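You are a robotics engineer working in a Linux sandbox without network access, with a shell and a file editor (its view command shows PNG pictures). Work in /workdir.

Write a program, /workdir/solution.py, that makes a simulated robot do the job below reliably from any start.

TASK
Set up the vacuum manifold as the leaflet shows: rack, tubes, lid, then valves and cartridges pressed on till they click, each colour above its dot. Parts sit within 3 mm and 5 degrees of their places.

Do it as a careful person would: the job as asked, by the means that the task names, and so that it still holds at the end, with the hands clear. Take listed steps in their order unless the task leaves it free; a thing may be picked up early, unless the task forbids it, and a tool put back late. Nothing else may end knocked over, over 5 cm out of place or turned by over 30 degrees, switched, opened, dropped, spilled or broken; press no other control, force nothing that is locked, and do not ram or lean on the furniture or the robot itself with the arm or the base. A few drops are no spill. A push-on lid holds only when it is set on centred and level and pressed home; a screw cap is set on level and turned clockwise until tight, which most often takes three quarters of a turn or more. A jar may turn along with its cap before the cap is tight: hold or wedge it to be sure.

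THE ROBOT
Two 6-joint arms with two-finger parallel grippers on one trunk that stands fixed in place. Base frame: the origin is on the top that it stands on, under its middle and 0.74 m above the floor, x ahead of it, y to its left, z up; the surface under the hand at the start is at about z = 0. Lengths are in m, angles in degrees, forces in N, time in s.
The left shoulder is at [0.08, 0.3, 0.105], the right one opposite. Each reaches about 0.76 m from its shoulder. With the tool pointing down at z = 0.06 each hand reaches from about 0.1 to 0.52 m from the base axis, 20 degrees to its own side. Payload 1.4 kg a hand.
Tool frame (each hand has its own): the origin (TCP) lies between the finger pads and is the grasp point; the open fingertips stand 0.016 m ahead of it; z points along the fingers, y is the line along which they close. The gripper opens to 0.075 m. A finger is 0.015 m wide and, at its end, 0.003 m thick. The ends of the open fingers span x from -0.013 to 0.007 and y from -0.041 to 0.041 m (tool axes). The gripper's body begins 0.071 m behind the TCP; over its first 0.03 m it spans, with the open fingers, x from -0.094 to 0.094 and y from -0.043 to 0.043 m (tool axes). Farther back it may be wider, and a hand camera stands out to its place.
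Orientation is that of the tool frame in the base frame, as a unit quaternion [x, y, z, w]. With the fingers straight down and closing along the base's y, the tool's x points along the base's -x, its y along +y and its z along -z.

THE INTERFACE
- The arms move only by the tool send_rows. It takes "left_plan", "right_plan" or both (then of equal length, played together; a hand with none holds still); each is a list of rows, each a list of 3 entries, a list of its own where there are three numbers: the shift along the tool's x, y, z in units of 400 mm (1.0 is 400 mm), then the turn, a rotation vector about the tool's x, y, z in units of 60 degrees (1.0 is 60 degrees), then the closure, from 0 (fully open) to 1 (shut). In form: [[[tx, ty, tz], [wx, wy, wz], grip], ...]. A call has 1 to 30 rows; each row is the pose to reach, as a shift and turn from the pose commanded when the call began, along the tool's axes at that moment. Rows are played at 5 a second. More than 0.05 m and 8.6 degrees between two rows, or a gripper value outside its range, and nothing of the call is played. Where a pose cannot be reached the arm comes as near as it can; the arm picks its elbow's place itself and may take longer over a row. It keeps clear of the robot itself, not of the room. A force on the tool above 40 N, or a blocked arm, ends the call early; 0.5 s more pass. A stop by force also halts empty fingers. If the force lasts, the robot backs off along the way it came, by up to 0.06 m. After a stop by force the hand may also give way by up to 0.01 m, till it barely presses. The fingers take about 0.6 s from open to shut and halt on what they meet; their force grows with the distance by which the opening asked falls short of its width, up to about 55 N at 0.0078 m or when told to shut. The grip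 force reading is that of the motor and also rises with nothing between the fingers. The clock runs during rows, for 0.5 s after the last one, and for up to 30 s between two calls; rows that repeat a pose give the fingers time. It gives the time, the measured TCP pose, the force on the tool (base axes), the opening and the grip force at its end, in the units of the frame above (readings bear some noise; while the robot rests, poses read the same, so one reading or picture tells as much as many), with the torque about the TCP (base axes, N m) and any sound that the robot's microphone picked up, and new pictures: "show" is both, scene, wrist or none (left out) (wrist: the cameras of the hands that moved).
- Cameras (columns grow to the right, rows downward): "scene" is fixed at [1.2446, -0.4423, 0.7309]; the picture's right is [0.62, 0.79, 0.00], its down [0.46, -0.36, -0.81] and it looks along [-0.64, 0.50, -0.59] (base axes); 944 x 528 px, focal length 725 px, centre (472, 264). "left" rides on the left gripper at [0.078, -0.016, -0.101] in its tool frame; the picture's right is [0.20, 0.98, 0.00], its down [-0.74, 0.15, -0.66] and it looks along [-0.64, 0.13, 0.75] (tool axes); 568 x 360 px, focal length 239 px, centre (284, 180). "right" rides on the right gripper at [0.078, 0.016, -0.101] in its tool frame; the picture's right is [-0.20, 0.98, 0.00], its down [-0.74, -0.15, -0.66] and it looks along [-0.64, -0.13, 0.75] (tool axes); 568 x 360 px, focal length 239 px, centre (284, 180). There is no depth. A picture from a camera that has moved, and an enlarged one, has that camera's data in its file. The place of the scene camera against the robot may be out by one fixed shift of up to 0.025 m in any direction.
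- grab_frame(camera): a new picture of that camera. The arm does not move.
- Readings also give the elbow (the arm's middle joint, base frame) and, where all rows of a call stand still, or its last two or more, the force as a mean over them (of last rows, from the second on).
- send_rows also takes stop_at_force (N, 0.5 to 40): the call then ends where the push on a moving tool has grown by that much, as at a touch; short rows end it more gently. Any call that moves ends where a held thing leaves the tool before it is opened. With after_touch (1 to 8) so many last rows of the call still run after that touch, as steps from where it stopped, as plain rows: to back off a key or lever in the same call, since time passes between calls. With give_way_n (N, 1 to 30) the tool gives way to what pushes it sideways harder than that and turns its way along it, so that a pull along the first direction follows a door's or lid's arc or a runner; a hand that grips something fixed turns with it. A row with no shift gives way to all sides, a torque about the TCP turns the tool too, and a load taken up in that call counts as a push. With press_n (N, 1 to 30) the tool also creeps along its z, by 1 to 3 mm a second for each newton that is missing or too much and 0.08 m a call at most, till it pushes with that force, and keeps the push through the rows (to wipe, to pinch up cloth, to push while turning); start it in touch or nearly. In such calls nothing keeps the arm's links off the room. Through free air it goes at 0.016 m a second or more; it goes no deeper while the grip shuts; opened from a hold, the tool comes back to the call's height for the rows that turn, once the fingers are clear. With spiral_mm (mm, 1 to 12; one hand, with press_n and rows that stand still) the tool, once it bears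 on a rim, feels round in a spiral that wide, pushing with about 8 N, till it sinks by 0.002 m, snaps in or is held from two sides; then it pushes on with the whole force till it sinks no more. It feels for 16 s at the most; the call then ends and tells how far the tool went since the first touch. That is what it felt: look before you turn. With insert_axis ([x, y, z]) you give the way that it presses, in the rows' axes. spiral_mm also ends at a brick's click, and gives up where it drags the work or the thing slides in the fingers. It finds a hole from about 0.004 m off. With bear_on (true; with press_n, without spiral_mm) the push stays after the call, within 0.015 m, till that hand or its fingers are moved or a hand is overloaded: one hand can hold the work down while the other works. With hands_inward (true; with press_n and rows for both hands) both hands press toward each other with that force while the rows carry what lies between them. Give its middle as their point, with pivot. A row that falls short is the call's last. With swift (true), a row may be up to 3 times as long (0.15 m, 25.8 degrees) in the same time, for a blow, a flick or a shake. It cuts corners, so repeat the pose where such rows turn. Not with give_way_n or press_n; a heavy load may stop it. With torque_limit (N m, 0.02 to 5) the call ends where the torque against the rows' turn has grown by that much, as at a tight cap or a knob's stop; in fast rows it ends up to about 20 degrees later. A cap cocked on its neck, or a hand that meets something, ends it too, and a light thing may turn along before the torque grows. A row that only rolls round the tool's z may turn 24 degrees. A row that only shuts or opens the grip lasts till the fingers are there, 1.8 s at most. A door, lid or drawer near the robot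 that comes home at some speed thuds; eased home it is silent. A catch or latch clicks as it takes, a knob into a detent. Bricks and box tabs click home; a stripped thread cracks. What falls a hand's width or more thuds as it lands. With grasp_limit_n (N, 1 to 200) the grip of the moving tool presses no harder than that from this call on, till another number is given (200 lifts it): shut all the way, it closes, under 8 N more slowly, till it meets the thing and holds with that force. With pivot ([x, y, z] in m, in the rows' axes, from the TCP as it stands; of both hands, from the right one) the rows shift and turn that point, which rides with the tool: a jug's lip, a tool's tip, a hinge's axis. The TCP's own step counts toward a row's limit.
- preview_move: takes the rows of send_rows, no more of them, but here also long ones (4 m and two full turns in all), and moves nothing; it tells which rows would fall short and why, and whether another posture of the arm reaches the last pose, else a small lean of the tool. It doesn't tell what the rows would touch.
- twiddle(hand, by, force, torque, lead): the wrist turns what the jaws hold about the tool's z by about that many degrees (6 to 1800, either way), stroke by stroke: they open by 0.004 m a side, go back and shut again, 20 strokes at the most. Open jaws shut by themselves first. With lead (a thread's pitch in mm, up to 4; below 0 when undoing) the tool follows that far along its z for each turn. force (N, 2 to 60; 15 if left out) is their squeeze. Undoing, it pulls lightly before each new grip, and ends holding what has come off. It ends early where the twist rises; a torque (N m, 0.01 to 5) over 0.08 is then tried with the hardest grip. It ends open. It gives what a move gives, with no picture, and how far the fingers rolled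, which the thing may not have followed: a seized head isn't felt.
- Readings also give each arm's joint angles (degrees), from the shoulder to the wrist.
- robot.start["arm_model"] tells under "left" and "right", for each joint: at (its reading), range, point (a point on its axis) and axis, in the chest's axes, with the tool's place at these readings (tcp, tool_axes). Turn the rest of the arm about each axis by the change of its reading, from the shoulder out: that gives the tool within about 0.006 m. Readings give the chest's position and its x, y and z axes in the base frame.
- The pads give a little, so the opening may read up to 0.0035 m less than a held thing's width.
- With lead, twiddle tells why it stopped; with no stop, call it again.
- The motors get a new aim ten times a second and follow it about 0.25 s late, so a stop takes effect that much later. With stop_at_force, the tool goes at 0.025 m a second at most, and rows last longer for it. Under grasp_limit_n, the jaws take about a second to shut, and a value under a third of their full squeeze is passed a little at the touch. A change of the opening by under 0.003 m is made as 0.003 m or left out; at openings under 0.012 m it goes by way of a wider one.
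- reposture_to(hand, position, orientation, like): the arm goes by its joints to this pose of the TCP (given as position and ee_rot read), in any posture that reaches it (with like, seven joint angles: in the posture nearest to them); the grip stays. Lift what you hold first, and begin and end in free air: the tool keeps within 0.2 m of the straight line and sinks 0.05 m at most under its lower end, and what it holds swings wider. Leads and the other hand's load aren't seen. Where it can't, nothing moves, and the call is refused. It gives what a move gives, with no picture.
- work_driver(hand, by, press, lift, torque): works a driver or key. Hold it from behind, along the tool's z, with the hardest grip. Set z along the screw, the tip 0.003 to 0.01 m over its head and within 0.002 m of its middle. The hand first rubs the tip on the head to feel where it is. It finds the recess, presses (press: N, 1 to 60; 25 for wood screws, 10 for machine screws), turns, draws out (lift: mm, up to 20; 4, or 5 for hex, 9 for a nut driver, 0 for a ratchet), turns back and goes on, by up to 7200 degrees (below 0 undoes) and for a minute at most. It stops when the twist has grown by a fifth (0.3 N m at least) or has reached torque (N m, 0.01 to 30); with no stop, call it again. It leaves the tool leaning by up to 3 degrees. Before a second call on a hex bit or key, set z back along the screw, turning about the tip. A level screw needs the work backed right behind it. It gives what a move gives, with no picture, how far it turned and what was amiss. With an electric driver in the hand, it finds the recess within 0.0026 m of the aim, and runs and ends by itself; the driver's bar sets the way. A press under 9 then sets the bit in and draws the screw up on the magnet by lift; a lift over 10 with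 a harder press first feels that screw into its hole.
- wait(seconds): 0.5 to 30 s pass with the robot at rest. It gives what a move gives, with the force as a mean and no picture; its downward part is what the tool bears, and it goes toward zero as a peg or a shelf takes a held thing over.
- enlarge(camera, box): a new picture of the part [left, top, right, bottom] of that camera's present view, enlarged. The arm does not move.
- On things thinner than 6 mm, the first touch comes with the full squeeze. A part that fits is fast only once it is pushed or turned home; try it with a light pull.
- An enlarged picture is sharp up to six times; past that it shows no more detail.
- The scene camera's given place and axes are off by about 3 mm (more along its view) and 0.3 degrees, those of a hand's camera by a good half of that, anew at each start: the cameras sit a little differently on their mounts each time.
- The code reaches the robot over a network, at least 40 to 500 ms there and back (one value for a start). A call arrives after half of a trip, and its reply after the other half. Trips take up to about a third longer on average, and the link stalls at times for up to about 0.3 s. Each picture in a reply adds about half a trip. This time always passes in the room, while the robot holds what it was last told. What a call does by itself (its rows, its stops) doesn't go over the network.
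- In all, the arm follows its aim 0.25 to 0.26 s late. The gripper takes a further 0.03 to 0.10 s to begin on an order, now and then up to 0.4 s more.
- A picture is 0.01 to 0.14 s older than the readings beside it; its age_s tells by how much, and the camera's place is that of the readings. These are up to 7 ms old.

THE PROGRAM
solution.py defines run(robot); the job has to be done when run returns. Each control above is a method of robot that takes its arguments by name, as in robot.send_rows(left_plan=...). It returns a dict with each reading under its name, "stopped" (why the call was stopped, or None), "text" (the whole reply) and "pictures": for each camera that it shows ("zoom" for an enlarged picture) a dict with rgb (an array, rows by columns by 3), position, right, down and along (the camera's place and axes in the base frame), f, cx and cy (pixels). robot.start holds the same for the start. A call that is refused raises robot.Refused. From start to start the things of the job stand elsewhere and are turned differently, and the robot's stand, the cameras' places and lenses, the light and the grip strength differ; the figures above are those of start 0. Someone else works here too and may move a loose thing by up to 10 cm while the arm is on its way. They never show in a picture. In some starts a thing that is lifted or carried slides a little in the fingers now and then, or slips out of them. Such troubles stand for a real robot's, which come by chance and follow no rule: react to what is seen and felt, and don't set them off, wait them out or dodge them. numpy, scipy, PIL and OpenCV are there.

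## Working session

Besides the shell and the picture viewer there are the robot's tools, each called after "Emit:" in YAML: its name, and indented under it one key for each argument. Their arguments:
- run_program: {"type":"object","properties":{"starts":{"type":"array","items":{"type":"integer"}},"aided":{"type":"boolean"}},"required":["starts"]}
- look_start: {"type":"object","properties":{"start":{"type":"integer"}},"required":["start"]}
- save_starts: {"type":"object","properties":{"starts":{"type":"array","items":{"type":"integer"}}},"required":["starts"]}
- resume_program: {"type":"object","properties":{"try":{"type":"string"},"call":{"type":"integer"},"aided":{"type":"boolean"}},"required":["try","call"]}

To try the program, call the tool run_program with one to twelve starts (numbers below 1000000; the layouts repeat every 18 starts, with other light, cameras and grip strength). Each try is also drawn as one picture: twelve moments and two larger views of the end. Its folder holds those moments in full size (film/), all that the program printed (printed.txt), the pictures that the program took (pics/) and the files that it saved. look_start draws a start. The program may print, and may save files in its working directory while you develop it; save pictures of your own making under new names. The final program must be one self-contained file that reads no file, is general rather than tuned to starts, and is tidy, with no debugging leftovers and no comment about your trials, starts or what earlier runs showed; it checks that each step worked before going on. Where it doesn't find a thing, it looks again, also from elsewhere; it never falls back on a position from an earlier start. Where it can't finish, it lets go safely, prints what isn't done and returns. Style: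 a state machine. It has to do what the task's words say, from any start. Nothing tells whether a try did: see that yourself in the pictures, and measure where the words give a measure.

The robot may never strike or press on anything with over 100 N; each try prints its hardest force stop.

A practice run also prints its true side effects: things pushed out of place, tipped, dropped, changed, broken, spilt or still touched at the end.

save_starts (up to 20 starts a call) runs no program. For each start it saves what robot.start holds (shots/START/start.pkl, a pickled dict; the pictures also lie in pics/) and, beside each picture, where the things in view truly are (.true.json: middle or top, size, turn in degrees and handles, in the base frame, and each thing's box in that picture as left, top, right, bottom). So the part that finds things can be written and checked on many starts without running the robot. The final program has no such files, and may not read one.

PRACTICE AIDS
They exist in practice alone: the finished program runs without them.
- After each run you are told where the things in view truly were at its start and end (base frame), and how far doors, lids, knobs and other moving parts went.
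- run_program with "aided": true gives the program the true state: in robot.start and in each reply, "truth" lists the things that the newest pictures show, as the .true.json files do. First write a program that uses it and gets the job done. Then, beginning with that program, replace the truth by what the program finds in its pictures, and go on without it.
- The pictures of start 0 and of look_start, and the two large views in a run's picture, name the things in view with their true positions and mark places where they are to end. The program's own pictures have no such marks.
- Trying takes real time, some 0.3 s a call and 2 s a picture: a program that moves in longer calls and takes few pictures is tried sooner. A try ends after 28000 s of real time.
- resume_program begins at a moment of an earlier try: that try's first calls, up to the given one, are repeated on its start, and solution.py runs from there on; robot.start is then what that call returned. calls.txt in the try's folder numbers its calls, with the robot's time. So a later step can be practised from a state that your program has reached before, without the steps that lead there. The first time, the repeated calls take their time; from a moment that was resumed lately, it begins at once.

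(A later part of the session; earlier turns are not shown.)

```bash
cd /workdir; cat src/60_plan.py
```

```text
# ---------------------------------------------------------------------------------------------
# Free space and paths
# ---------------------------------------------------------------------------------------------

def probe(solids, spacings_mm, margin_mm=None):
    """Points on solids, each with the distance that it has to keep; by default that grows from the fingertip."""
    points = np.vstack([skin_points([solid], spacing * MM) for solid, spacing in zip(solids, spacings_mm)])
    margins = 0.8 * MM + 0.035 * norm(points - 18 * MM * UP) if margin_mm is None else np.full(len(points), margin_mm * MM)
    return points.astype(np.float32), margins.astype(np.float32)


FINGER_PROBES = {side: probe(solids, (5, 11, 14)) for side, solids in FINGER_SHAPES.items()}
HAND_PROBES = {hand: probe(solids, (17, 19, 11)) for hand, solids in HAND_SHAPES.items()}
CAMERA_PROBE = probe(CAMERA_SHAPE, (12,), 5)
LINK_PROBES = {k: probe(LINK_SHAPES[k], itertools.repeat(32), 10) for k in (2, 3)}
GRAZE = -2 * MM
ROOMY = 16 * MM


def joint_margin(joints):
    """Distance to the nearest end of a joint's range, or to a stretched elbow; negative out of reach."""
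    to_ends = np.minimum(joints - JOINT_LOW, JOINT_HIGH - joints).min(-1)
    return np.nan_to_num(np.minimum(to_ends, 0.4 * (joints[..., 2] - STRETCHED)), nan=-1.0)


class Room:
    """Distances to a set of shapes: coarse ones from a lattice, and exact ones where it matters.
    With some leeway, the tapering ends of the fingers may brush against the shapes."""

    CELL, FAR = 10 * MM, 50 * MM
    LOW, HIGH = np.array([-0.35, -0.8, -0.05]), np.array([1.1, 0.8, 0.75])

    def __init__(self, world, shapes, leeway=0.0):
        self.world, self.leeway = world, leeway
        self.shapes = shapes + [world.arm_shapes(hand)[0] for hand in SIDES]
        axes = [np.arange(low, high, self.CELL) for low, high in zip(self.LOW, self.HIGH)]
        self.field = np.tile(np.minimum(axes[2], self.FAR).astype(np.float32), (len(axes[0]), len(axes[1]), 1))
        for _, pose, solids in self.shapes:
            for solid in (solid for solid in solids if solid.hard):
                corners = carry(pose, solid.corners)
                ends = zip(corners.min(0) - self.FAR, corners.max(0) + self.FAR)
                window = tuple(slice(*np.searchsorted(axis, end)) for axis, end in zip(axes, ends))
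                points = np.stack(grid(*[axis[part] for axis, part in zip(axes, window)]), -1)
                block = self.field[window]
                np.minimum(block, solid.distance(carry(inverse(pose), points)).reshape(block.shape), out=block)

    def least_gap(self, probes, enough):
        """For each pose of the probes, each given as (poses, points, margins): the least room to spare."""
        least, slack = np.full(len(probes[0][0]), enough), 0.87 * self.CELL
        for poses, points, margins in probes:
            alive = np.flatnonzero(least > 3 * GRAZE)
            for part in np.array_split(alive, len(alive) * len(points) // 200000 + 1):
                placed = carry(poses[part].astype(np.float32), points)
                cells = (placed / self.CELL + np.float32(0.5 - self.LOW / self.CELL)).astype(np.int32)
                gaps = self.field.flat[np.ravel_multi_index(np.moveaxis(cells, -1, 0), self.field.shape, "clip")] - margins
                bound = least[part] = np.minimum(least[part], gaps.min(1) + slack)
                row, column = np.nonzero((gaps - slack < bound[:, None]) & (bound[:, None] > 3 * GRAZE))
                if len(row):
                    exact = distances(self.shapes, placed[row, column], enough + margins.max())
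                    np.minimum.at(least, part[row], exact - margins[column])
        return least

    def clearance(self, hand, joints, opening, enough, held=None):
        """The room that an arm has to spare at each of some postures; exact up to `enough`."""
        links = self.world.arms[hand].links(joints)
        tool = links[-1] @ self.world.hands[hand].local
        probes = [(tool @ self.world.cameras[hand].local, *CAMERA_PROBE), (tool, *HAND_PROBES[hand])]
        probes += [(tool @ shift(y=side * opening / 2), points, margins - np.minimum(self.leeway, np.abs(points[:, 1]) / 2))
                   for side, (points, margins) in FINGER_PROBES.items()]
        probes += [(links[k], *points) for k, points in LINK_PROBES.items()]
        if held:
            probes.append((tool @ held.local, held.skin, 0.03 * norm(carry(held.local, held.skin))))
        return self.least_gap(probes, enough)


def travel(first, second):
    """About how far an arm's parts move between postures."""
    return norm((second - first) * (0.5, 0.5, 0.4, 0.25, 0.2, 0.12))


def find_path(world, hand, goal, random):
    """Postures that lead from the present one to a goal, straight in the joints; None if there are none."""
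    held, opening = world.held_by(hand), world.openings[hand]
    room = Room(world, world.obstacles(held) + world.arm_shapes(other(hand)))
    ends = np.array([world.arms[hand].joints(), goal])
    at_ends = room.clearance(hand, ends, opening, ROOMY, held)

    def free(joints):
        needed = (at_ends + 0.1 * travel(ends, joints[:, None])).min(1)
        return room.clearance(hand, joints, opening, ROOMY, held) > np.minimum(needed, ROOMY) - 1.5 * MM

    def passable(first, second):
        return free(np.linspace(first, second, int(travel(first, second) / (8 * MM)) + 2)).all()

    if passable(*ends):
        return [goal]
    tools = world.tool_at(hand, ends)
    back, up = grid((0, 0.05, 0.12), (0.02, 0.06, 0.12, 0.2))
    offsets = up[:, None, None] * UP - back[:, None, None] * unit((tools[:, :3, 3] - SHOULDER[hand]) * (1, 1, 0))
    raised = world.joints_for(hand, shift(*np.moveaxis(offsets, -1, 0)) @ tools).reshape(-1, 6)
    drawn = ends[0] + random.integers(3, size=(90, 1)) / 2 * (ends[1] - ends[0])
    drawn += random.normal((0, -20, 0, -5, 0, 0), (15, 15, 20, 25, 20, 20), drawn.shape) * DEG * random.uniform(0.2, 1.3, (90, 1))
    vias = np.vstack([raised, drawn])
    vias = vias[joint_margin(vias) > 3 * DEG]
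    nodes = np.vstack([ends, vias[free(vias)]])
    lengths, checked = travel(nodes[:, None], nodes) + 0.08, set()
    while len(checked) < 400:
        before = dijkstra(lengths, indices=1, return_predecessors=True)[1]
        if before[0] < 0:
            break
        route = [0]
        while route[-1] != 1:
            route.append(before[route[-1]])
        for leg in itertools.pairwise(route):
            if leg not in checked and not passable(*nodes[list(leg)]):
                lengths[leg] = lengths[leg[::-1]] = np.inf
            checked.add(leg)
        if np.isfinite(lengths[route[:-1], route[1:]]).all():
            return list(nodes[route[1:]])
    return None


# ---------------------------------------------------------------------------------------------
# Grasps
# ---------------------------------------------------------------------------------------------

STIFFNESS = np.array([80.0, 80.0, 80.0, 10.0, 10.0, 10.0])
PUSH_FITS = ("valve", "cartridge")
FULL_PUSH = 26.0
ENTRY = {"rack": 126 * MM, "tube": 120 * MM, "lid": 42 * MM, "valve": 22 * MM, "cartridge": 22 * MM}
LIFT = 52 * MM
STAND_OFF = 45 * MM
REGRASP_COST = 2.0

Grips = collections.namedtuple("Grips", "tools widths costs")
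Stance = collections.namedtuple("Stance", "hand pose tool width opening way lift cost")


def risk(clearance):
    return 2 * np.exp(-np.maximum(clearance, 2 * GRAZE) / (1.5 * MM))


def untwisted(thing, pose):
    """The pose with a round part's turn about its own axis, which means nothing, set by a rule."""
    if not thing.colour:
        return pose
    heading, lean = np.arctan2(pose[1, 2], pose[0, 2]), lean_of(pose)
    spin = -heading * np.sign(np.cos(lean)) if np.sin(lean) < 0.5 else 0.0
    return flat(*pose[:3, 3], heading) @ turn(1, lean) @ turn(2, spin)


def spins_of(thing, pose):
    """The turns about its own axis that leave a thing as it is."""
    if not thing.colour:
        return np.array([0.0, np.pi])[:2 if thing.kind == "rack" else 1]
    if np.sin(lean_of(pose)) < 0.5:
        return np.arange(0, 360, 10) * DEG
    return np.add.outer((0, 180), (0, -5, 5, -10, 10, -16, 16, -25, 25)).ravel() * DEG


def grips_on(world, hand, thing):
    """Poses of the tool in a thing's frame at which the pads, and nothing else, touch it."""
    slants = (0, 20, 35, 42, 48, 54, 60, 67, 75, 82, 90)
    if thing.colour:
        slants += (105, 120, 135, 160, 180, -20, -40, -60, -90, -120)
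    spots = {  # heading, place along the heading, height, width, cost
        "rack": [(heading, 0, z, width, cost) for heading, width, cost in ((0, 12, 0), (90, 16, 0.2)) for z in (84, 91)],
        "lid": [(heading, x, 46.5, 28, -x / 50) for heading in (0, 180) for x in (0, -20, -40)],
        "tube": [(0, 0, 93, 16, 0), (0, 0, 84, 16, 0), (0, 0, 55, 16, 0.5)],
        "valve": [(0, 0, 20, 16, 0), (0, 0, 24, 16, 0.2), (0, 0, 1.2, 4.4, 2)],
        "cartridge": [(0, 0, 26, 15.5, 0), (0, 0, 42, 15.5, 0.1), (0, 0, 56, 15.5, 0.3), (0, 0, 3.5, 4.4, 1)]}[thing.kind]
    spot, slant, depth = grid(np.arange(len(spots)), slants, (5, 11, 13))
    heading, along, height, width, cost = np.array(spots)[spot].T
    tools = (turn(2, heading * DEG) @ shift(along * MM, 0, height * MM) @ turn(1, np.pi - slant * DEG)
             @ shift(2 * MM, 0, -depth * MM))
    aloft = shift(z=1.0)
    shape, placed = [(thing, aloft, thing.solids)], aloft @ tools
    fits = distances(shape, carry(placed @ shift(y=(width / 2 + 2) * MM), FINGER_PROBES[1][0])).min(1) > 1.2 * MM
    fits &= distances(shape, carry(placed, HAND_PROBES[hand][0])).min(1) > 6 * MM
    fits &= distances(shape, carry(placed @ world.cameras[hand].local, CAMERA_PROBE[0])).min(1) > 8 * MM
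    return Grips(tools[fits], width[fits] * MM, (cost + np.interp(depth, (5, 11, 13), (0, 0.2, 0.6)))[fits])


class Stances:
    """The ways in which a hand can hold a thing at some poses, come and go; each with a cost."""

    def __init__(self, room, hand, poses, spins, grips, lifts, spare, push=0.0, gaps_mm=(9, 5.5, 3)):
        self.room, self.hand, self.poses, self.grips, self.spare = room, hand, poses, grips, spare
        pose, grip, spin = grid(np.arange(len(poses)), np.arange(len(grips.tools)), spins)
        tool = poses[pose] @ turn(2, spin) @ grips.tools[grip]
        joints, lift = room.world.joints_for(hand, tool), np.broadcast_to(lifts, len(poses))[pose]
        margin = np.minimum(joint_margin(joints), joint_margin(room.world.joints_for(hand, shift(z=lift) @ tool)))
        cost = grips.costs[grip] / 2 + np.exp(-margin / (10 * DEG)) + 2 * tool[:, 2, 1] ** 2 + 0.1 * norm(joints[:, 4:]) ** 2
        if push:
            give = force_torques(joint_twists(hand, joints), tool[:, :3, 3], -push * UP) / STIFFNESS
            margin, cost = np.minimum(margin, joint_margin(joints + give) + spare), cost + 2 * np.abs(give[:, 4])
        self.columns = dict(pose=pose, grip=grip, spin=spin, tool=tool, joints=joints, lift=lift, cost=cost,
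                            width=grips.widths[grip])
        self.keep((margin > spare) & (tool[:, 2, 2] < 0.1))
        self.keep(self.gap_at(np.zeros(3), self["width"] + 4 * MM, 0.0) > GRAZE)
        self.keep(self.gap_at(self["lift"][:, None] / 2 * UP, self["width"] + 8 * MM, 0.0) > GRAZE)
        self.choose_openings(np.array(gaps_mm) * MM)
        self.choose_ways()

    def __getitem__(self, name):
        return self.columns[name]

    def keep(self, rows):
        self.columns = {name: column[rows] for name, column in self.columns.items()}

    def gap_at(self, offset, opening, enough, rows=slice(None)):
        """The room to spare with the tools shifted; very little where that is out of reach."""
        joints = self.room.world.joints_for(self.hand, shift(*offset.T) @ self["tool"][rows])
        gaps, reached = np.full(len(joints), -1.0), joint_margin(joints) > self.spare / 2
        gaps[reached] = self.room.clearance(self.hand, joints[reached], opening[reached], enough)
        return gaps

    def choose_openings(self, gaps):
        risks = np.array([risk(self.gap_at(4 * MM * UP, self["width"] + 2 * gap, 4 * MM)) + risk(gap) for gap in gaps])
        self.columns.update(opening=self["width"] + 2 * gaps[risks.argmin(0)], cost=self["cost"] + risks.min(0))

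    def choose_ways(self):
        """The open hand comes and goes from above or, where that is tight, more along its fingers."""
        way, least = np.zeros((len(self["cost"]), 3)), np.full(len(self["cost"]), -1.0)
        for share in (0.0, 0.5, 0.9):
            rows = np.flatnonzero(least < 2.9 * MM)
            offset = STAND_OFF * unit((1 - share) * UP - share * self["tool"][rows, :3, 2])
            gaps = np.min([self.gap_at(part * offset, self["opening"][rows], 3 * MM, rows) for part in (0.3, 0.65, 1)], 0)
            better = gaps > least[rows]
            way[rows[better]], least[rows[better]] = offset[better], gaps[better]
        self.columns.update(way=way, cost=self["cost"] + risk(least) - risk(3 * MM))
        self.keep(least > GRAZE)

    def least_by(self, name, extra=0.0):
        """The least cost for each pose or for each grip."""
        out = np.full(len(self.poses if name == "pose" else self.grips.tools), np.inf)
        np.minimum.at(out, self[name], self["cost"] + extra)
        return out

    def best(self, extra=0.0):
        """The cheapest stance, in a list that is empty if there is none."""
        costs = self["cost"] + extra
        return [Stance(self.hand, self.poses[self["pose"][k]] @ turn(2, self["spin"][k]),
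                       *[self[name][k] for name in ("tool", "width", "opening", "way", "lift")], costs[k])
                for k in np.argsort(costs)[:1] if np.isfinite(costs[k])]


def cheapest(stances):
    return min(stances, key=lambda stance: stance.cost, default=None)


class Errand:
    """How to get a thing to its seat.  Where no one grip serves at both ends, the thing is laid down
    on the bench between, and taken anew by either hand."""

    SPARE = 6 * DEG

    def __init__(self, world, thing, random):
        self.world, self.thing, self.random = world, thing, random
        self.grips = {hand: grips_on(world, hand, thing) for hand in SIDES}
        self.seating = {hand: self.at_seat(hand, self.grips[hand], self.SPARE).least_by("grip") for hand in SIDES}

    def at_seat(self, hand, grips, spare):
        """Stances at the seat.  What goes down into the tank may be let go a little above it."""
        thing = self.thing
        holder, seat = seat_on(self.world, thing)
        seat = untwisted(thing, holder.pose() @ seat)
        drops = np.array([0, 6, 12, 20, 30, 42] if thing.kind in ("rack", "tube") else [0]) * MM
        room = Room(self.world, self.world.obstacles(thing) + [(thing, seat, thing.solids)])
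        stances = Stances(room, hand, shift(z=drops) @ seat, spins_of(thing, seat), grips, ENTRY[thing.kind] - drops,
                          spare, FULL_PUSH * (thing.kind in PUSH_FITS))
        view_from_below = np.maximum(stances["tool"][:, 2, 2] + 0.5, 0) * (thing.kind in PUSH_FITS)
        stances["cost"][:] += 50 * drops[stances["pose"]] + 1.2 * view_from_below
        return stances

    def resting_poses(self, room):
        """Free places on the bench.  The lid may also lie across the tank, where a hand can take it from low down."""
        thing, count = self.thing, 3000
        poses = flat(*self.random.uniform((0.1, -0.28), (0.6, 0.36), (count, 2)).T, 0.0,
                     self.random.uniform(-np.pi, np.pi, count))
        poses = poses @ turn(1, STEADY_LEANS[thing.kind][1] if thing.colour else 0.0)
        poses[:, 2, 3] -= carry(poses[0], thing.skin)[:, 2].min()
        outline = carry(poses, thing.skin[ConvexHull(thing.skin).vertices])
        standing = room.field[:, :, np.searchsorted(np.arange(room.LOW[2], 1, room.CELL), 0.005):][..., :12] < 6 * MM
        open_bench = ndimage.distance_transform_edt(~standing.any(2), room.CELL)
        spots = carry(poses, thing.skin[::max(len(thing.skin) // 80, 1)])[..., :2]
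        free = open_bench[tuple(np.moveaxis(np.rint((spots - room.LOW[:2]) / room.CELL).astype(int), -1, 0))].min(1)
        good = (free > (45 if thing.colour else 22) * MM) & (outline[..., 1].min(1) > WORK_AREA[0, 1] + (0.08 if thing.colour else 0.02))
        poses = poses[good][:150 if thing.colour else 400]
        if thing.kind == "lid" and self.world.tank.known:
            x, way, yaw = grid((-0.03, 0.0, 0.03), (-1, 1), np.arange(70, 111, 10) * DEG)
            poses = np.concatenate([poses, self.world.tank.pose() @ flat(x, 0.0, TANK_RIM - LID_SEAT, way * yaw)])
        return poses

    def rests(self):
        """Resting poses, the cost from each of them to the seat, and that from each grip by way of them."""
        room = Room(self.world, self.world.obstacles(self.thing))
        poses = self.resting_poses(room)
        stances = {hand: self.at_rest(room, hand, poses, self.grips[hand], self.SPARE) for hand in SIDES}
        onward, fall_risk = self.seating, 12 * poses[:, 2, 3] + 5 * np.maximum(WORK_AREA[0, 1] + 0.2 - poses[:, 1, 3], 0)
        for _ in range(3):
            values = np.min([s.least_by("pose", onward[hand][s["grip"]]) for hand, s in stances.items()], 0)
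            values += REGRASP_COST + fall_risk
            onward = {hand: np.minimum(self.seating[hand], s.least_by("grip", values[s["pose"]]))
                      for hand, s in stances.items()}
        return poses, values, onward

    def at_rest(self, room, hand, poses, grips, spare):
        return Stances(room, hand, poses, (0.0, np.pi)[:1 + (self.thing.kind != "lid")], grips, LIFT / 2, spare, gaps_mm=(9,))

    def pick_up(self, shuffle=0.0, leeway=0.0):
        """The stance for taking the thing where it is, or None.  With `shuffle`, another than the best may come."""
        thing, pose = self.thing, untwisted(self.thing, self.thing.pose())
        room, lowest = Room(self.world, self.world.obstacles(), leeway), carry(pose, thing.skin)[:, 2].min()
        in_tank = (np.abs(carry(inverse(self.world.tank.pose()), thing.middle())[:2]) < (0.1, 0.045)).all()
        lift = max(TANK_RIM + 12 * MM - lowest, LIFT / 2) if in_tank else LIFT
        stances = [Stances(room, hand, pose[None], spins_of(thing, pose), self.grips[hand], lift, self.SPARE) for hand in SIDES]

        def best(onward):
            return cheapest(stance for s in stances for stance in s.best(
                onward[s.hand][s["grip"]] + shuffle * self.random.random(len(s["grip"]))))

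        direct = best(self.seating)
        return direct if direct and direct.cost < REGRASP_COST + 1.2 else best(self.rests[2])

    def put_down(self, hand, seat_open=True):
        """With the thing in a hand: the next stance or None, and whether that is at the seat."""
        thing, world = self.thing, self.world
        grip = Grips(inverse(thing.local)[None], np.array([world.openings[hand] + 1.5 * MM]), np.zeros(1))
        direct = cheapest(self.at_seat(hand, grip, self.SPARE / 2).best()) if seat_open else None
        if direct and direct.cost < REGRASP_COST + 1.2:
            return direct, True
        poses, values, _ = self.rests
        rise, rest = grid(np.array([0, 3, 8]) * MM, np.arange(len(poses)))
        stances = self.at_rest(Room(world, world.obstacles(thing)), hand, shift(z=rise) @ poses[rest], grip, self.SPARE / 2)
        aside = cheapest(stances.best((np.minimum(values, 50)[rest] + 300 * rise)[stances["pose"]]))
        return (direct, True) if direct and (not aside or direct.cost < aside.cost + 1) else (aside, False)
```

```bash
cd /workdir; cat src/20_shapes.py
```

```text
# ---------------------------------------------------------------------------------------------
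# Solid models (dimensions in mm)
# ---------------------------------------------------------------------------------------------

COLOURS = ("red", "yellow", "green", "blue")
PAINTS = {  # colour of a face that looks up, in a picture balanced on the bench; opacity
    "unknown": ((110, 95, 60), 1), "bench": ((165, 185, 100), 1), "dark": ((54, 54, 39), 1),
    "grey": ((135, 131, 90), 1), "white": ((222, 204, 132), 1), "red": ((170, 42, 20), 1),
    "yellow": ((210, 174, 14), 1), "green": ((44, 120, 38), 1), "blue": ((44, 72, 98), 1),
    "hand": ((62, 56, 38), 1), "milky": ((188, 170, 100), 1), "paper": ((205, 188, 125), 1),
    "shade": ((80, 77, 50), 1), "glass": ((112, 125, 68), 0.45), "clear": ((215, 200, 130), 0.25)}
PAINT = {name: k for k, name in enumerate(PAINTS)}
PAINT_RGB = np.array([rgb for rgb, _ in PAINTS.values()], float)
PAINT_OPACITY = np.array([opacity for _, opacity in PAINTS.values()], float)


class Hull:
    """A convex solid.  Its lines (start, end, radius) are the edges that pictures are matched on."""

    def __init__(self, corners, paint, lines=(), hard=True):
        self.corners = corners = np.array(corners, float) * MM
        hull = ConvexHull(corners)
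        self.triangles = corners[hull.simplices]
        self.planes = self.faces = np.unique(hull.equations.round(7), axis=0)
        self.centre = (corners.min(0) + corners.max(0)) / 2
        self.reach = norm(corners - self.centre).max()
        self.paint, self.hard = PAINT[paint], hard
        self.lines = [(np.array(a) * MM, np.array(b) * MM, radius * MM) for a, b, radius in lines]
        self.circles = []

    def hit(self, origin, rays):
        """Distance along each ray to the solid (inf for a miss) and the normal there."""
        slope = rays @ self.faces[:, :3].T
        slope[np.abs(slope) < 1e-12] = 1e-12
        reach = -(self.faces[:, :3] @ origin + self.faces[:, 3]) / slope
        entries = np.where(slope < 0, reach, -np.inf)
        near, far = entries.max(1), np.where(slope > 0, reach, np.inf).min(1)
        return np.where((near < far) & (near > 0), near, np.inf), self.faces[entries.argmax(1), :3]

    def distance(self, points):
        return (points @ self.planes[:, :3].T + self.planes[:, 3]).max(-1)

    def skin(self, spacing):
        points = []
        for triangle in self.triangles:
            count = int(norm(triangle - np.roll(triangle, 1, 0)).max() / spacing) + 1
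            u, v = np.triu_indices(count + 1)
            points += list(np.column_stack([u, v - u, count - v]) @ triangle / count)
        touching = (np.abs(points @ self.planes[:, :3].T + self.planes[:, 3]) < 0.01 * MM).sum(1)
        return np.array(points)[np.argsort(-touching, kind="stable")]


class Box(Hull):
    def __init__(self, x, y, z, paint, bevel=0.0, traced=True, hard=True):
        spans = [(-s, s) if np.isscalar(s) else s for s in (x, y, z)]
        core = np.array(list(itertools.product(*[(a + bevel, b - bevel) for a, b in spans])))
        lines = [(core[i], core[i | bit], bevel) for i in range(8) for bit in (1, 2, 4) if not i & bit]
        super().__init__(list(itertools.product(*spans)), paint, lines if traced else (), hard)
        self.half = np.ptp(spans, axis=1) * MM / 2
        if bevel:
            normals = unit(np.array([n for n in itertools.product((-1.0, 0.0, 1.0), repeat=3) if n.count(0) == 1]))
            offsets = ((core @ normals.T).max(0) + bevel) * MM
            self.faces = np.vstack([self.planes, np.column_stack([normals, -offsets])])

    def distance(self, points):
        beyond = np.abs(points - self.centre) - self.half
        return norm(np.maximum(beyond, 0)) + np.minimum(beyond.max(-1), 0)


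class Rod:
    """A cylinder between two points."""

    def __init__(self, start, end, radius, paint, traced=True, hard=True):
        start, end = np.array(start, float) * MM, np.array(end, float) * MM
        self.centre, self.axis = (start + end) / 2, unit(end - start)
        self.half, self.radius = norm(end - start) / 2, radius * MM
        self.reach = np.hypot(self.half, self.radius)
        self.corners = np.vstack([point + np.sqrt(2) * self.radius * ring(self.axis, 4) for point in (start, end)])
        self.paint, self.hard = PAINT[paint], hard
        thick = self.half > 0.3 * MM
        self.lines = [(start, end, self.radius)] if traced and thick else []
        self.circles = [(point, self.axis, self.radius) for point in (end, start)[:1 + thick] if traced]

    def hit(self, origin, rays):
        origin = origin - self.centre
        height, climb = origin @ self.axis, rays @ self.axis
        climb[np.abs(climb) < 1e-12] = 1e-12
        start, drift = origin - height * self.axis, rays - climb[:, None] * self.axis
        a, b = (drift ** 2).sum(1) + 1e-15, drift @ start
        square = b ** 2 - a * (start @ start - self.radius ** 2)
        root = np.sqrt(np.maximum(square, 0))
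        cap, wall = (-np.sign(climb) * self.half - height) / climb, (-b - root) / a
        near = np.maximum(cap, wall)
        far = np.minimum((np.sign(climb) * self.half - height) / climb, (root - b) / a)
        normal = np.where((cap > wall)[:, None], -np.sign(climb)[:, None] * self.axis,
                          (start + wall[:, None] * drift) / self.radius)
        return np.where((square > 0) & (near < far) & (near > 0), near, np.inf), normal

    def distance(self, points):
        points = points - self.centre
        height = points @ self.axis
        radial = np.sqrt(np.maximum((points ** 2).sum(-1) - height ** 2, 0)) - self.radius
        axial = np.abs(height) - self.half
        return np.hypot(np.maximum(radial, 0), np.maximum(axial, 0)) + np.minimum(np.maximum(radial, axial), 0)

    def skin(self, spacing):
        heights = np.linspace(-self.half, self.half, int(2 * self.half / spacing) + 2)
        around = self.radius * ring(self.axis, max(int(2 * np.pi * self.radius / spacing), 4))
        return np.vstack([self.centre + height * self.axis + around for height in np.roll(heights, 1)])


def skin_points(solids, spacing):
    """Points on the hard solids' surfaces, about so far apart; corners and edges come first."""
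    points = np.vstack([solid.skin(spacing) for solid in solids if solid.hard])
    kept = np.ones(len(points), bool)
    for first, second in sorted(cKDTree(points).query_pairs(0.65 * spacing)):
        kept[second] &= not kept[first]
    return points[kept]


def post(x, y, low, high, radius, paint, **options):
    return Rod((x, y, low), (x, y, high), radius, paint, **options)


def disc(x, y, z, radius, paint, traced=True):
    return post(x, y, z, z + 0.05, radius, paint, traced=traced, hard=False)


PORT_X = {colour: (k - 1.5) * 44 * MM for k, colour in enumerate(COLOURS)}
SLOT_X = (np.arange(4) - 1.5) * 52 * MM
SLOT_Y = {"valve": -62 * MM, "cartridge": 0.0, "tube": 62 * MM}
RAIL_TOP = {"valve": 20 * MM, "cartridge": 36 * MM, "tube": 46 * MM}
BOARD_TOP = 8 * MM
TANK_FLOOR, TANK_RIM = 12 * MM, 124 * MM
RACK_FLOOR, RACK_DECK = 4 * MM, 60 * MM
LID_SEAT, LID_TOP = 25.5 * MM, 53 * MM
TIP = 8 * MM
LENGTH = {"tube": 100 * MM, "valve": 29 * MM, "cartridge": 74 * MM}


def stand_shape(_):
    solids = [Box(110, 95, (0, 8), "dark", 2)]
    for kind, hole in (("valve", 3.5), ("cartridge", 8.5), ("tube", 8.9)):
        y, top = SLOT_Y[kind] / MM, RAIL_TOP[kind] / MM
        solids.append(Box(100, (y - 15, y + 15), (8, top - 0.05), "shade"))
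        solids.append(Box(100, (y - 15, y + 15), (top - 0.05, top), "grey", traced=False, hard=False))
        solids += [disc(x / MM, y, top, hole, "dark", traced=kind != "tube") for x in SLOT_X]
    return solids


def board_shape(_):
    return [Box(115, 115, (0, 8), "dark", 2)]


def leaflet_shape(_):
    sheet = [(x, y + back, z) for x in (-208, 208) for y, z in ((0, 0), (155, 260)) for back in (0, 4)]
    prop = [(x, y, z) for x in (-208, 208) for y, z in ((10, 0), (180, 0), (180, 3), (12, 3))]
    return [Hull(sheet, "paper"), Hull(prop, "unknown")]


def tank_shape(_):
    solids = [Box(108, 52, (0, 12), "dark", 2.5),
              Box(96, (-46.3, -46), (17, 41), "white", traced=False, hard=False),
              Box(96, (-46, -45.8), (17, 41), "unknown", traced=False, hard=False),
              Rod((126, -8, 85), (126, 8, 85), 20, "hand"),
              Rod((126, -8.05, 85), (126, -8, 85), 17.5, "white", traced=False, hard=False),
              Rod((102, 0, 52), (154, 0, 52), 7, "unknown", traced=False)]
    for side in (-1, 1):
        solids.append(Box(102, sorted((38 * side, 46 * side)), (12, 124), "glass", traced=False))
        solids.append(Box(sorted((94 * side, 102 * side)), 38, (12, 124), "glass", traced=False))
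    return solids + [Rod((x / MM, -46.1, 29), (x / MM, -46.4, 29), 9, colour, traced=False, hard=False)
                     for colour, x in PORT_X.items()]


def rack_shape(_):
    solids = [Box(92.5, 36.5, (0, 4), "white", 1.5), Box(91, 18, (15, 20), "white"),
              Box(91, 18, (55, 60), "white"), Box(8, 6, (60, 98), "white", 2)]
    solids += [post(x, y, 4, 55, 3, "white") for x in (-84, 84) for y in (-12, 12)]
    return solids + [disc(x / MM, 0, z, 10.5, "unknown", traced=False) for x in PORT_X.values() for z in (20, 60)]


def lid_shape(_):
    solids = [Box(104, 48, (28, 36), "white", 2), Box(86, 14, (36, 53), "white"),
              Box(102, 46, (25.5, 28), "dark", traced=False)]
    solids += [post(x, y, 0, 28, 3.5, "unknown", traced=False) for x in (-89.5, 89.5) for y in (-33, 33)]
    for colour, x in PORT_X.items():
        solids += [disc(x / MM, 0, 53, 12, colour), disc(x / MM, 0, 53.05, 5, "white")]
    return solids


def tube_shape(colour):
    return [post(0, 0, 74.5, 100, 8, colour), post(0, 0, 0, 74.5, 8, "clear", traced=False)]


def valve_shape(colour):
    return [post(0, 0, 8, 29, 8, colour), post(0, 0, 0, 8, 2.2, "white", traced=False)]


def cartridge_shape(colour):
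    return [post(0, 0, 51.5, 72.5, 7.8, colour), post(0, 0, 72.5, 74, 10.7, colour),
            post(0, 0, 30, 51.5, 7.7, "milky"), post(0, 0, 12, 30, 7.7, "white"),
            post(0, 0, 0, 12, 2.2, "white", traced=False)]


SHAPES = {"stand": stand_shape, "leaflet": leaflet_shape, "board": board_shape, "tank": tank_shape,
          "rack": rack_shape, "lid": lid_shape, "tube": tube_shape, "valve": valve_shape,
          "cartridge": cartridge_shape}


def finger_shape(side):
    """A finger in the tool frame, with its pad in the plane y = 0."""
    def wedge(outline):
        return Hull([(x, side * y, z) for x, z, thick in outline for y in (0, thick)], "hand")
    return [wedge([(3.5, 18, 3), (-7, 18, 3), (6.5, -10, 9), (-33, -10, 9)]),
            wedge([(6.5, -10, 9), (-33, -10, 9), (6.5, -48, 23), (-68, -48, 23)]),
            wedge([(6.5, -48, 23), (-68, -48, 23), (-92, -56, 23), (6.5, -72, 23), (-92, -72, 23)])]


def hand_shape(side):
    return [Box((-92, 5), 48, (-92, -64), "hand", traced=False),
            post(-44, 0, -200, -92, 31, "hand", traced=False),
            Rod((-20, 5 * side, -135), (86, 17 * side, -112), 7, "hand", traced=False)]


FINGER_SHAPES = {side: finger_shape(side) for side in (-1, 1)}
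HAND_SHAPES = {hand: hand_shape(-side) for hand, side in SIDES.items()}
CAMERA_SHAPE = [Box(12, 12, (-24, -1), "hand", traced=False)]
LINK_SHAPES = [
    [post(0, 0, -105, 0, 45, "unknown", traced=False), Rod((20, -50, 0), (20, 50, 0), 42, "unknown", traced=False)],
    [post(0, 0, 0, 264, 42, "unknown", traced=False)],
    [Rod((0, -50, 0), (0, 50, 0), 42, "unknown", traced=False),
     Rod((-60, 0, 10), (-60, 0, 245), 38, "unknown", traced=False),
     Rod((0, 0, 0), (-60, 0, 40), 38, "unknown", traced=False),
     Rod((-60, -42, 245), (-60, 42, 245), 36, "unknown", traced=False)],
    [Rod((-100, 0, 74), (-30, 0, 74), 36, "unknown", traced=False),
     Rod((0, 0, 0), (-70, 0, 60), 38, "unknown", traced=False)]]
FIXTURE_SHAPE = [  # the mast, the arms' feet, the bench's upstand, the counter beside it and its instrument
    post(0, 0, 0, 75, 52, "unknown", traced=False), post(0, 0, 75, 900, 25, "unknown", traced=False),
    Box((22, 98), (198, 402), (0, 22), "unknown", traced=False),
    Box((22, 98), (-402, -198), (0, 22), "unknown", traced=False),
    Box((-100, 1150), (420, 440), (0, 55), "unknown", traced=False),
    Box((-350, 440), (432, 800), (0, 138), "unknown", traced=False),
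    Box((-350, 310), (535, 800), (138, 330), "unknown", traced=False)]
```

```bash
cd /workdir; cat src/40_world.py
```

```text
# ---------------------------------------------------------------------------------------------
# The world model and its filter
# ---------------------------------------------------------------------------------------------

def spread(shifts_mm, turns_deg):
    return np.concatenate([np.broadcast_to(shifts_mm, 3) * MM, np.broadcast_to(turns_deg, 3) * DEG])


class Frame:
    """A pose relative to a parent frame, with six error states in the filter."""

    def __init__(self, world, parent=None, local=np.eye(4), sigma=np.zeros(6)):
        self.world, self.parent, self.local = world, parent, local
        self.states = world.new_states(sigma)
        world.frames.append(self)

    def pose(self):
        error = self.world.error[self.states]
        local = self.local @ nudge(error) if error.any() else self.local
        return local if self.parent is None else self.parent.pose() @ local

    def jacobian(self):
        """Twist about the base origin for each error state."""
        out = np.zeros((6, len(self.world.error))) if self.parent is None else self.parent.jacobian()
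        out[:, self.states] = adjoint(self.pose())
        return out

    def loosen(self, sigma, axes=None):
        """Adds an uncertainty, given in the frame's own axes or in those of a pose."""
        mapping = np.eye(6) if axes is None else adjoint(inverse(self.pose()) @ axes)
        self.world.covariance[self.states, self.states] += (mapping * sigma ** 2) @ mapping.T


class Thing(Frame):
    """A thing of the job.  Its `sureness` is the evidence so far that it isn't the other way round."""

    def __init__(self, world, kind, colour=None):
        super().__init__(world)
        self.kind, self.colour, self.known, self.fitted, self.sureness = kind, colour, False, False, 0.0
        self.name = f"{colour} {kind}" if colour else kind
        self.solids = SHAPES[kind](colour)
        self.skin = skin_points(self.solids, 5 * MM if colour else 12 * MM)
        self.centre = (self.skin.min(0) + self.skin.max(0)) / 2
        self.reach = norm(self.skin - self.centre).max()
        self.aspects = Aspects([(self, np.eye(4), self.solids)], self.centre, self.reach)

    def middle(self):
        return carry(self.pose(), self.centre)

    def band(self):
        """The middle of a part's coloured band."""
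        return carry(self.pose(), self.solids[0].centre)

    def lineage(self):
        """The thing, what it sits on, and so on."""
        return [self] + (self.parent.lineage() if isinstance(self.parent, Thing) else [])

    def family(self):
        """The thing and all that sits on it."""
        return [thing for thing in self.world.everything if self in thing.lineage() and (thing.known or thing is self)]

    def regroup(self):
        """From now on the thing is searched for together with what sits on it."""
        shapes = [(thing, inverse(self.pose()) @ thing.pose(), thing.solids) for thing in self.family()]
        self.aspects = Aspects(shapes, self.centre, self.reach)

    def put(self, pose, sigma, parent=None, axes=None):
        """Sets it at a pose, with an uncertainty in the base's axes about its middle (or in given axes)."""
        self.parent, self.known = parent or self.world.bench, True
        self.local = inverse(self.parent.pose()) @ pose
        self.world.fade(self.states, 0.0)
        self.loosen(sigma, shift(*self.middle()) if axes is None else axes)


class Linkage:
    """An arm as it truly stands: its foot is off, and each joint has an offset and a give under load."""

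    PRIOR = np.array([1.2, 1.2, 1.2, 2.5, 2.5, 2.5, 0.01, 0.1, 0.1, 0.7, 1.5, 1.0]) * DEG

    def __init__(self, world, hand, joints):
        self.world, self.hand, self.read = world, hand, joints
        self.foot = Frame(world, None, shift(*SHOULDER[hand]), spread((6, 4, 3), (0.4, 1.0, 0.1)))
        self.states, self.values = world.new_states(self.PRIOR), np.zeros(len(self.PRIOR))
        self.loads = weight_torques(hand, joints)

    def set_reading(self, joints):
        self.read, self.loads = joints, weight_torques(self.hand, joints)

    def misreading(self, loads):
        values = self.values + self.world.error[self.states]
        return values[:6] + values[6:] * loads

    def joints(self):
        return self.read + self.misreading(self.loads)

    def reading_for(self, joints):
        return joints - self.misreading(weight_torques(self.hand, joints))

    def displacement(self):
        return self.foot.pose() @ shift(*-SHOULDER[self.hand])

    def links(self, joints):
        return list(self.displacement() @ np.array(link_poses(self.hand, joints)))

    def pose(self):
        return self.displacement() @ tool_pose(self.hand, self.joints())

    def jacobian(self):
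        out = self.foot.jacobian()
        twists = adjoint(self.displacement()) @ joint_twists(self.hand, self.joints())
        out[:, self.states] = np.hstack([twists, twists * self.loads])
        return out


def picture_pose(picture):
    pose = shift(*picture["position"])
    pose[:3, :3] = Rotation.from_matrix(np.array([picture[k] for k in ("right", "down", "along")]).T).as_matrix()
    return pose


def read_joints(reply, hand):
    """Joint angles from a reply, sharpened by its finer readings of the tool's and elbow's places."""
    a, side = np.array(reply[hand + "_joint angles"]) * DEG, SIDES[hand]
    joints = np.array([-side * a[0], a[1], a[3], a[4], -side * (a[5] - np.pi / 2), -side * a[6]])
    poses, twists = link_poses(hand, joints), joint_twists(hand, joints)
    rows, misses = [np.eye(6) / (0.04 * DEG)], [np.zeros(6)]
    for key, link in (("_position", 6), ("_elbow", 2)):
        point = poses[link][:3, 3]
        rows.append((twists[:3] + np.cross(twists[3:].T, point).T) * (np.arange(6) < link) / (0.1 * MM))
        misses.append((reply[hand + key] - point) / (0.1 * MM))
    return joints + np.linalg.lstsq(np.vstack(rows), np.concatenate(misses), rcond=None)[0]


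class World:
    """Where everything is, and how sure that is."""

    HAND_SLACK = spread(1.2, 0.3)

    def __init__(self, start):
        self.error, self.covariance, self.frames = np.zeros(0), np.zeros((0, 0)), []
        self.bench = Frame(self, None, shift(0.3), spread((25, 25, 0), (0, 0, 1)))
        self.cameras = {"scene": Frame(self, None, picture_pose(start["pictures"]["scene"]), spread(14, 0.35))}
        self.arms, self.hands, self.openings = {}, {}, {}
        for hand in SIDES:
            self.arms[hand] = Linkage(self, hand, read_joints(start, hand))
            self.hands[hand] = Frame(self, self.arms[hand], np.eye(4), self.HAND_SLACK)
            mount = inverse(self.hands[hand].pose()) @ picture_pose(start["pictures"][hand])
            self.cameras[hand] = Frame(self, self.hands[hand], mount, spread((1.2, 1.2, 2), 0.2))
        self.large = [Thing(self, kind) for kind in ("stand", "tank", "lid", "rack", "leaflet", "board")]
        self.stand, self.tank, self.lid, self.rack, self.leaflet, self.board = self.large
        self.parts = {(kind, colour): Thing(self, kind, colour)
                      for kind in ("tube", "cartridge", "valve") for colour in COLOURS}
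        self.everything = self.large + list(self.parts.values())
        self.take_reading(start)

    def new_states(self, sigma):
        count = len(sigma)
        self.error, self.covariance = np.pad(self.error, (0, count)), np.pad(self.covariance, (0, count))
        self.covariance[-count:, -count:] = np.diag(sigma ** 2)
        return slice(len(self.error) - count, len(self.error))

    def fade(self, states, keep):
        self.covariance[states] *= keep
        self.covariance[:, states] *= keep

    def take_reading(self, reply):
        """Follows the arms.  What the arm's model leaves unexplained is forgotten as the arm moves on."""
        for hand, arm in self.arms.items():
            joints, frame = read_joints(reply, hand), self.hands[hand]
            keep = np.exp(-np.sqrt(np.abs(joints - arm.read).max() / (80 * DEG)))
            frame.local = nudge(keep * twist_of(frame.local))
            self.fade(frame.states, keep)
            frame.loosen(self.HAND_SLACK * np.sqrt(1 - keep ** 2))
            arm.set_reading(joints)
            self.openings[hand] = reply[hand + "_gripper_width"]

    def things(self):
        return [thing for thing in self.everything if all(link.known for link in thing.lineage())]

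    def held_by(self, hand):
        return next((thing for thing in self.things() if thing.parent is self.hands[hand]), None)

    def in_hand(self, thing):
        return thing.parent in self.hands.values()

    def tool_at(self, hand, joints):
        return self.arms[hand].links(joints)[-1] @ self.hands[hand].local

    def joints_for(self, hand, tool):
        """True joint angles for true tool pose(s)."""
        return solve_joints(hand, inverse(self.arms[hand].displacement()) @ tool @ inverse(self.hands[hand].local))

    def arm_shapes(self, hand, joints=None):
        arm = self.arms[hand]
        tool = self.hands[hand].pose() if joints is None else self.tool_at(hand, joints)
        links = arm.links(arm.joints() if joints is None else joints)
        shapes = [(hand, pose, solids) for pose, solids in zip(links, LINK_SHAPES)]
        shapes += [(hand, tool @ shift(y=side * self.openings[hand] / 2), FINGER_SHAPES[side]) for side in (-1, 1)]
        return shapes + [(hand, tool, HAND_SHAPES[hand]), (hand, tool @ self.cameras[hand].local, CAMERA_SHAPE)]

    def still_shapes(self, without=()):
        shapes = [(thing, thing.pose(), thing.solids) for thing in self.things() if thing not in without]
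        return shapes + [(None, np.eye(4), FIXTURE_SHAPE)]

    def obstacles(self, without=None):
        """The still shapes, with things that are lost from sight where they last were."""
        lost = [thing for thing in self.everything if thing.parent and thing not in self.things() + [without]]
        return self.still_shapes([without]) + [(thing, thing.pose(), thing.solids) for thing in lost]

    def shapes(self, camera=None):
        """All that is in the model, but for the body of a hand's own camera."""
        arms = [self.arm_shapes(hand)[:-1 if hand == camera else None] for hand in SIDES]
        return self.still_shapes() + arms[0] + arms[1]

    def relative_jacobian(self, frame, reference, axes):
        """Twist of a frame against another, in the axes of a pose, for each error state."""
        return adjoint(inverse(axes)) @ (frame.jacobian() - reference.jacobian())

    def doubt(self, frame, reference, axes):
        """Covariance of a frame against another, in the axes of a pose."""
        jacobian = self.relative_jacobian(frame, reference, axes)
        return jacobian @ self.covariance @ jacobian.T

    def edge_equations(self, outline, things, reach_mm):
        """Normal equations of one view's edges, and for each thing how many edges fit, of how many."""
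        view, camera = outline.view, self.cameras[outline.view.camera]
        view.pose, camera_jacobian = camera.pose(), camera.jacobian()
        information, pull, tally = np.zeros_like(self.covariance), np.zeros_like(self.error), {}
        owned = {things[index]: outline.shape == index for index in np.unique(outline.shape)}
        for thing, own in owned.items():
            outline.points[own] = carry(thing.pose(), outline.local[own])
        seen = carry(inverse(view.pose), outline.points)
        reach = np.clip(reach_mm * MM * outline.scale, 1.5 + reach_mm / 2, 40)
        miss = outline.match(view.pixels(seen), reach)
        found, miss = np.isfinite(miss), np.nan_to_num(miss)
        slope = np.column_stack([outline.normal, -(outline.normal * seen[:, :2]).sum(1) / seen[:, 2]])
        slope = (slope * view.focal / seen[:, 2:]) @ view.pose[:3, :3].T
        rows = np.hstack([slope, np.cross(outline.points, slope)])
        sigma = np.hypot(0.4, 0.25 * MM * outline.scale)
        _, group, size = np.unique(outline.group, return_inverse=True, return_counts=True)
        weight = found / (1 + (miss / np.maximum(1.5 * sigma, reach / 3)) ** 2) ** 2
        weight /= sigma ** 2 * (1 + size[group] / 3)
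        for thing, own in owned.items():
            jacobian = thing.jacobian() - camera_jacobian
            weighted = rows[own].T * weight[own]
            information += jacobian.T @ (weighted @ rows[own]) @ jacobian
            pull += jacobian.T @ (weighted @ miss[own])
            tally[thing] = np.array([(found & (np.abs(miss) < 2.2 * sigma))[own].sum(), own.sum()])
        return information, pull, tally

    def fit(self, views, reaches=(6, 4, 3, 2, 1.5, 1), only=None):
        """Matches the known things' edges in present views, and tallies them by view and thing.
        Nothing is kept until `accept` is called."""
        things = self.things()
        for step, reach in enumerate(reaches):
            if step in (0, len(reaches) // 2):
                self.aim(views)
                outlines = [Outline(view, self.shapes(view.camera), only or things) for view in views]
            information, pull = np.zeros_like(self.covariance), np.zeros_like(self.error)
            tally = {view: {} for view in views}
            for outline in outlines:
                if len(outline.local):
                    more_information, more_pull, tally[outline.view] = self.edge_equations(outline, things, reach)
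                    information, pull = information + more_information, pull + more_pull
            posterior = np.linalg.solve(np.eye(len(pull)) + self.covariance @ information, self.covariance)
            self.error = posterior @ (pull + information @ self.error)
        self.aim(views)
        return (posterior + posterior.T) / 2, tally

    def aim(self, views):
        for view in views:
            view.pose = self.cameras[view.camera].pose()

    def accept(self, posterior):
        """Moves the error states into the poses and values that they belong to."""
        self.covariance = posterior
        for frame in self.frames:
            frame.local = frame.local @ nudge(self.error[frame.states])
        for arm in self.arms.values():
            arm.values = arm.values + self.error[arm.states]
        self.error[:] = 0

    def guess(self, views, error=0.0):
        self.error[:] = error
        self.aim(views)

    def mark(self):
        """The filter's state, to go back to."""
        return (self.covariance.copy(), {frame: (frame.parent, frame.local) for frame in self.frames},
                {arm: arm.values for arm in self.arms.values()})

    def rewind(self, mark, kept=()):
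        """Goes back to a mark, but for some frames.  Gives what was learnt since, as error states."""
        learnt, self.covariance = np.zeros_like(self.error), mark[0].copy()
        for frame, (parent, local) in mark[1].items():
            if frame not in kept:
                learnt[frame.states] = twist_of(inverse(local) @ frame.local)
                frame.parent, frame.local = parent, local
        for arm, values in mark[2].items():
            learnt[arm.states], arm.values = arm.values - values, values
        self.error[:] = 0
        return learnt
```

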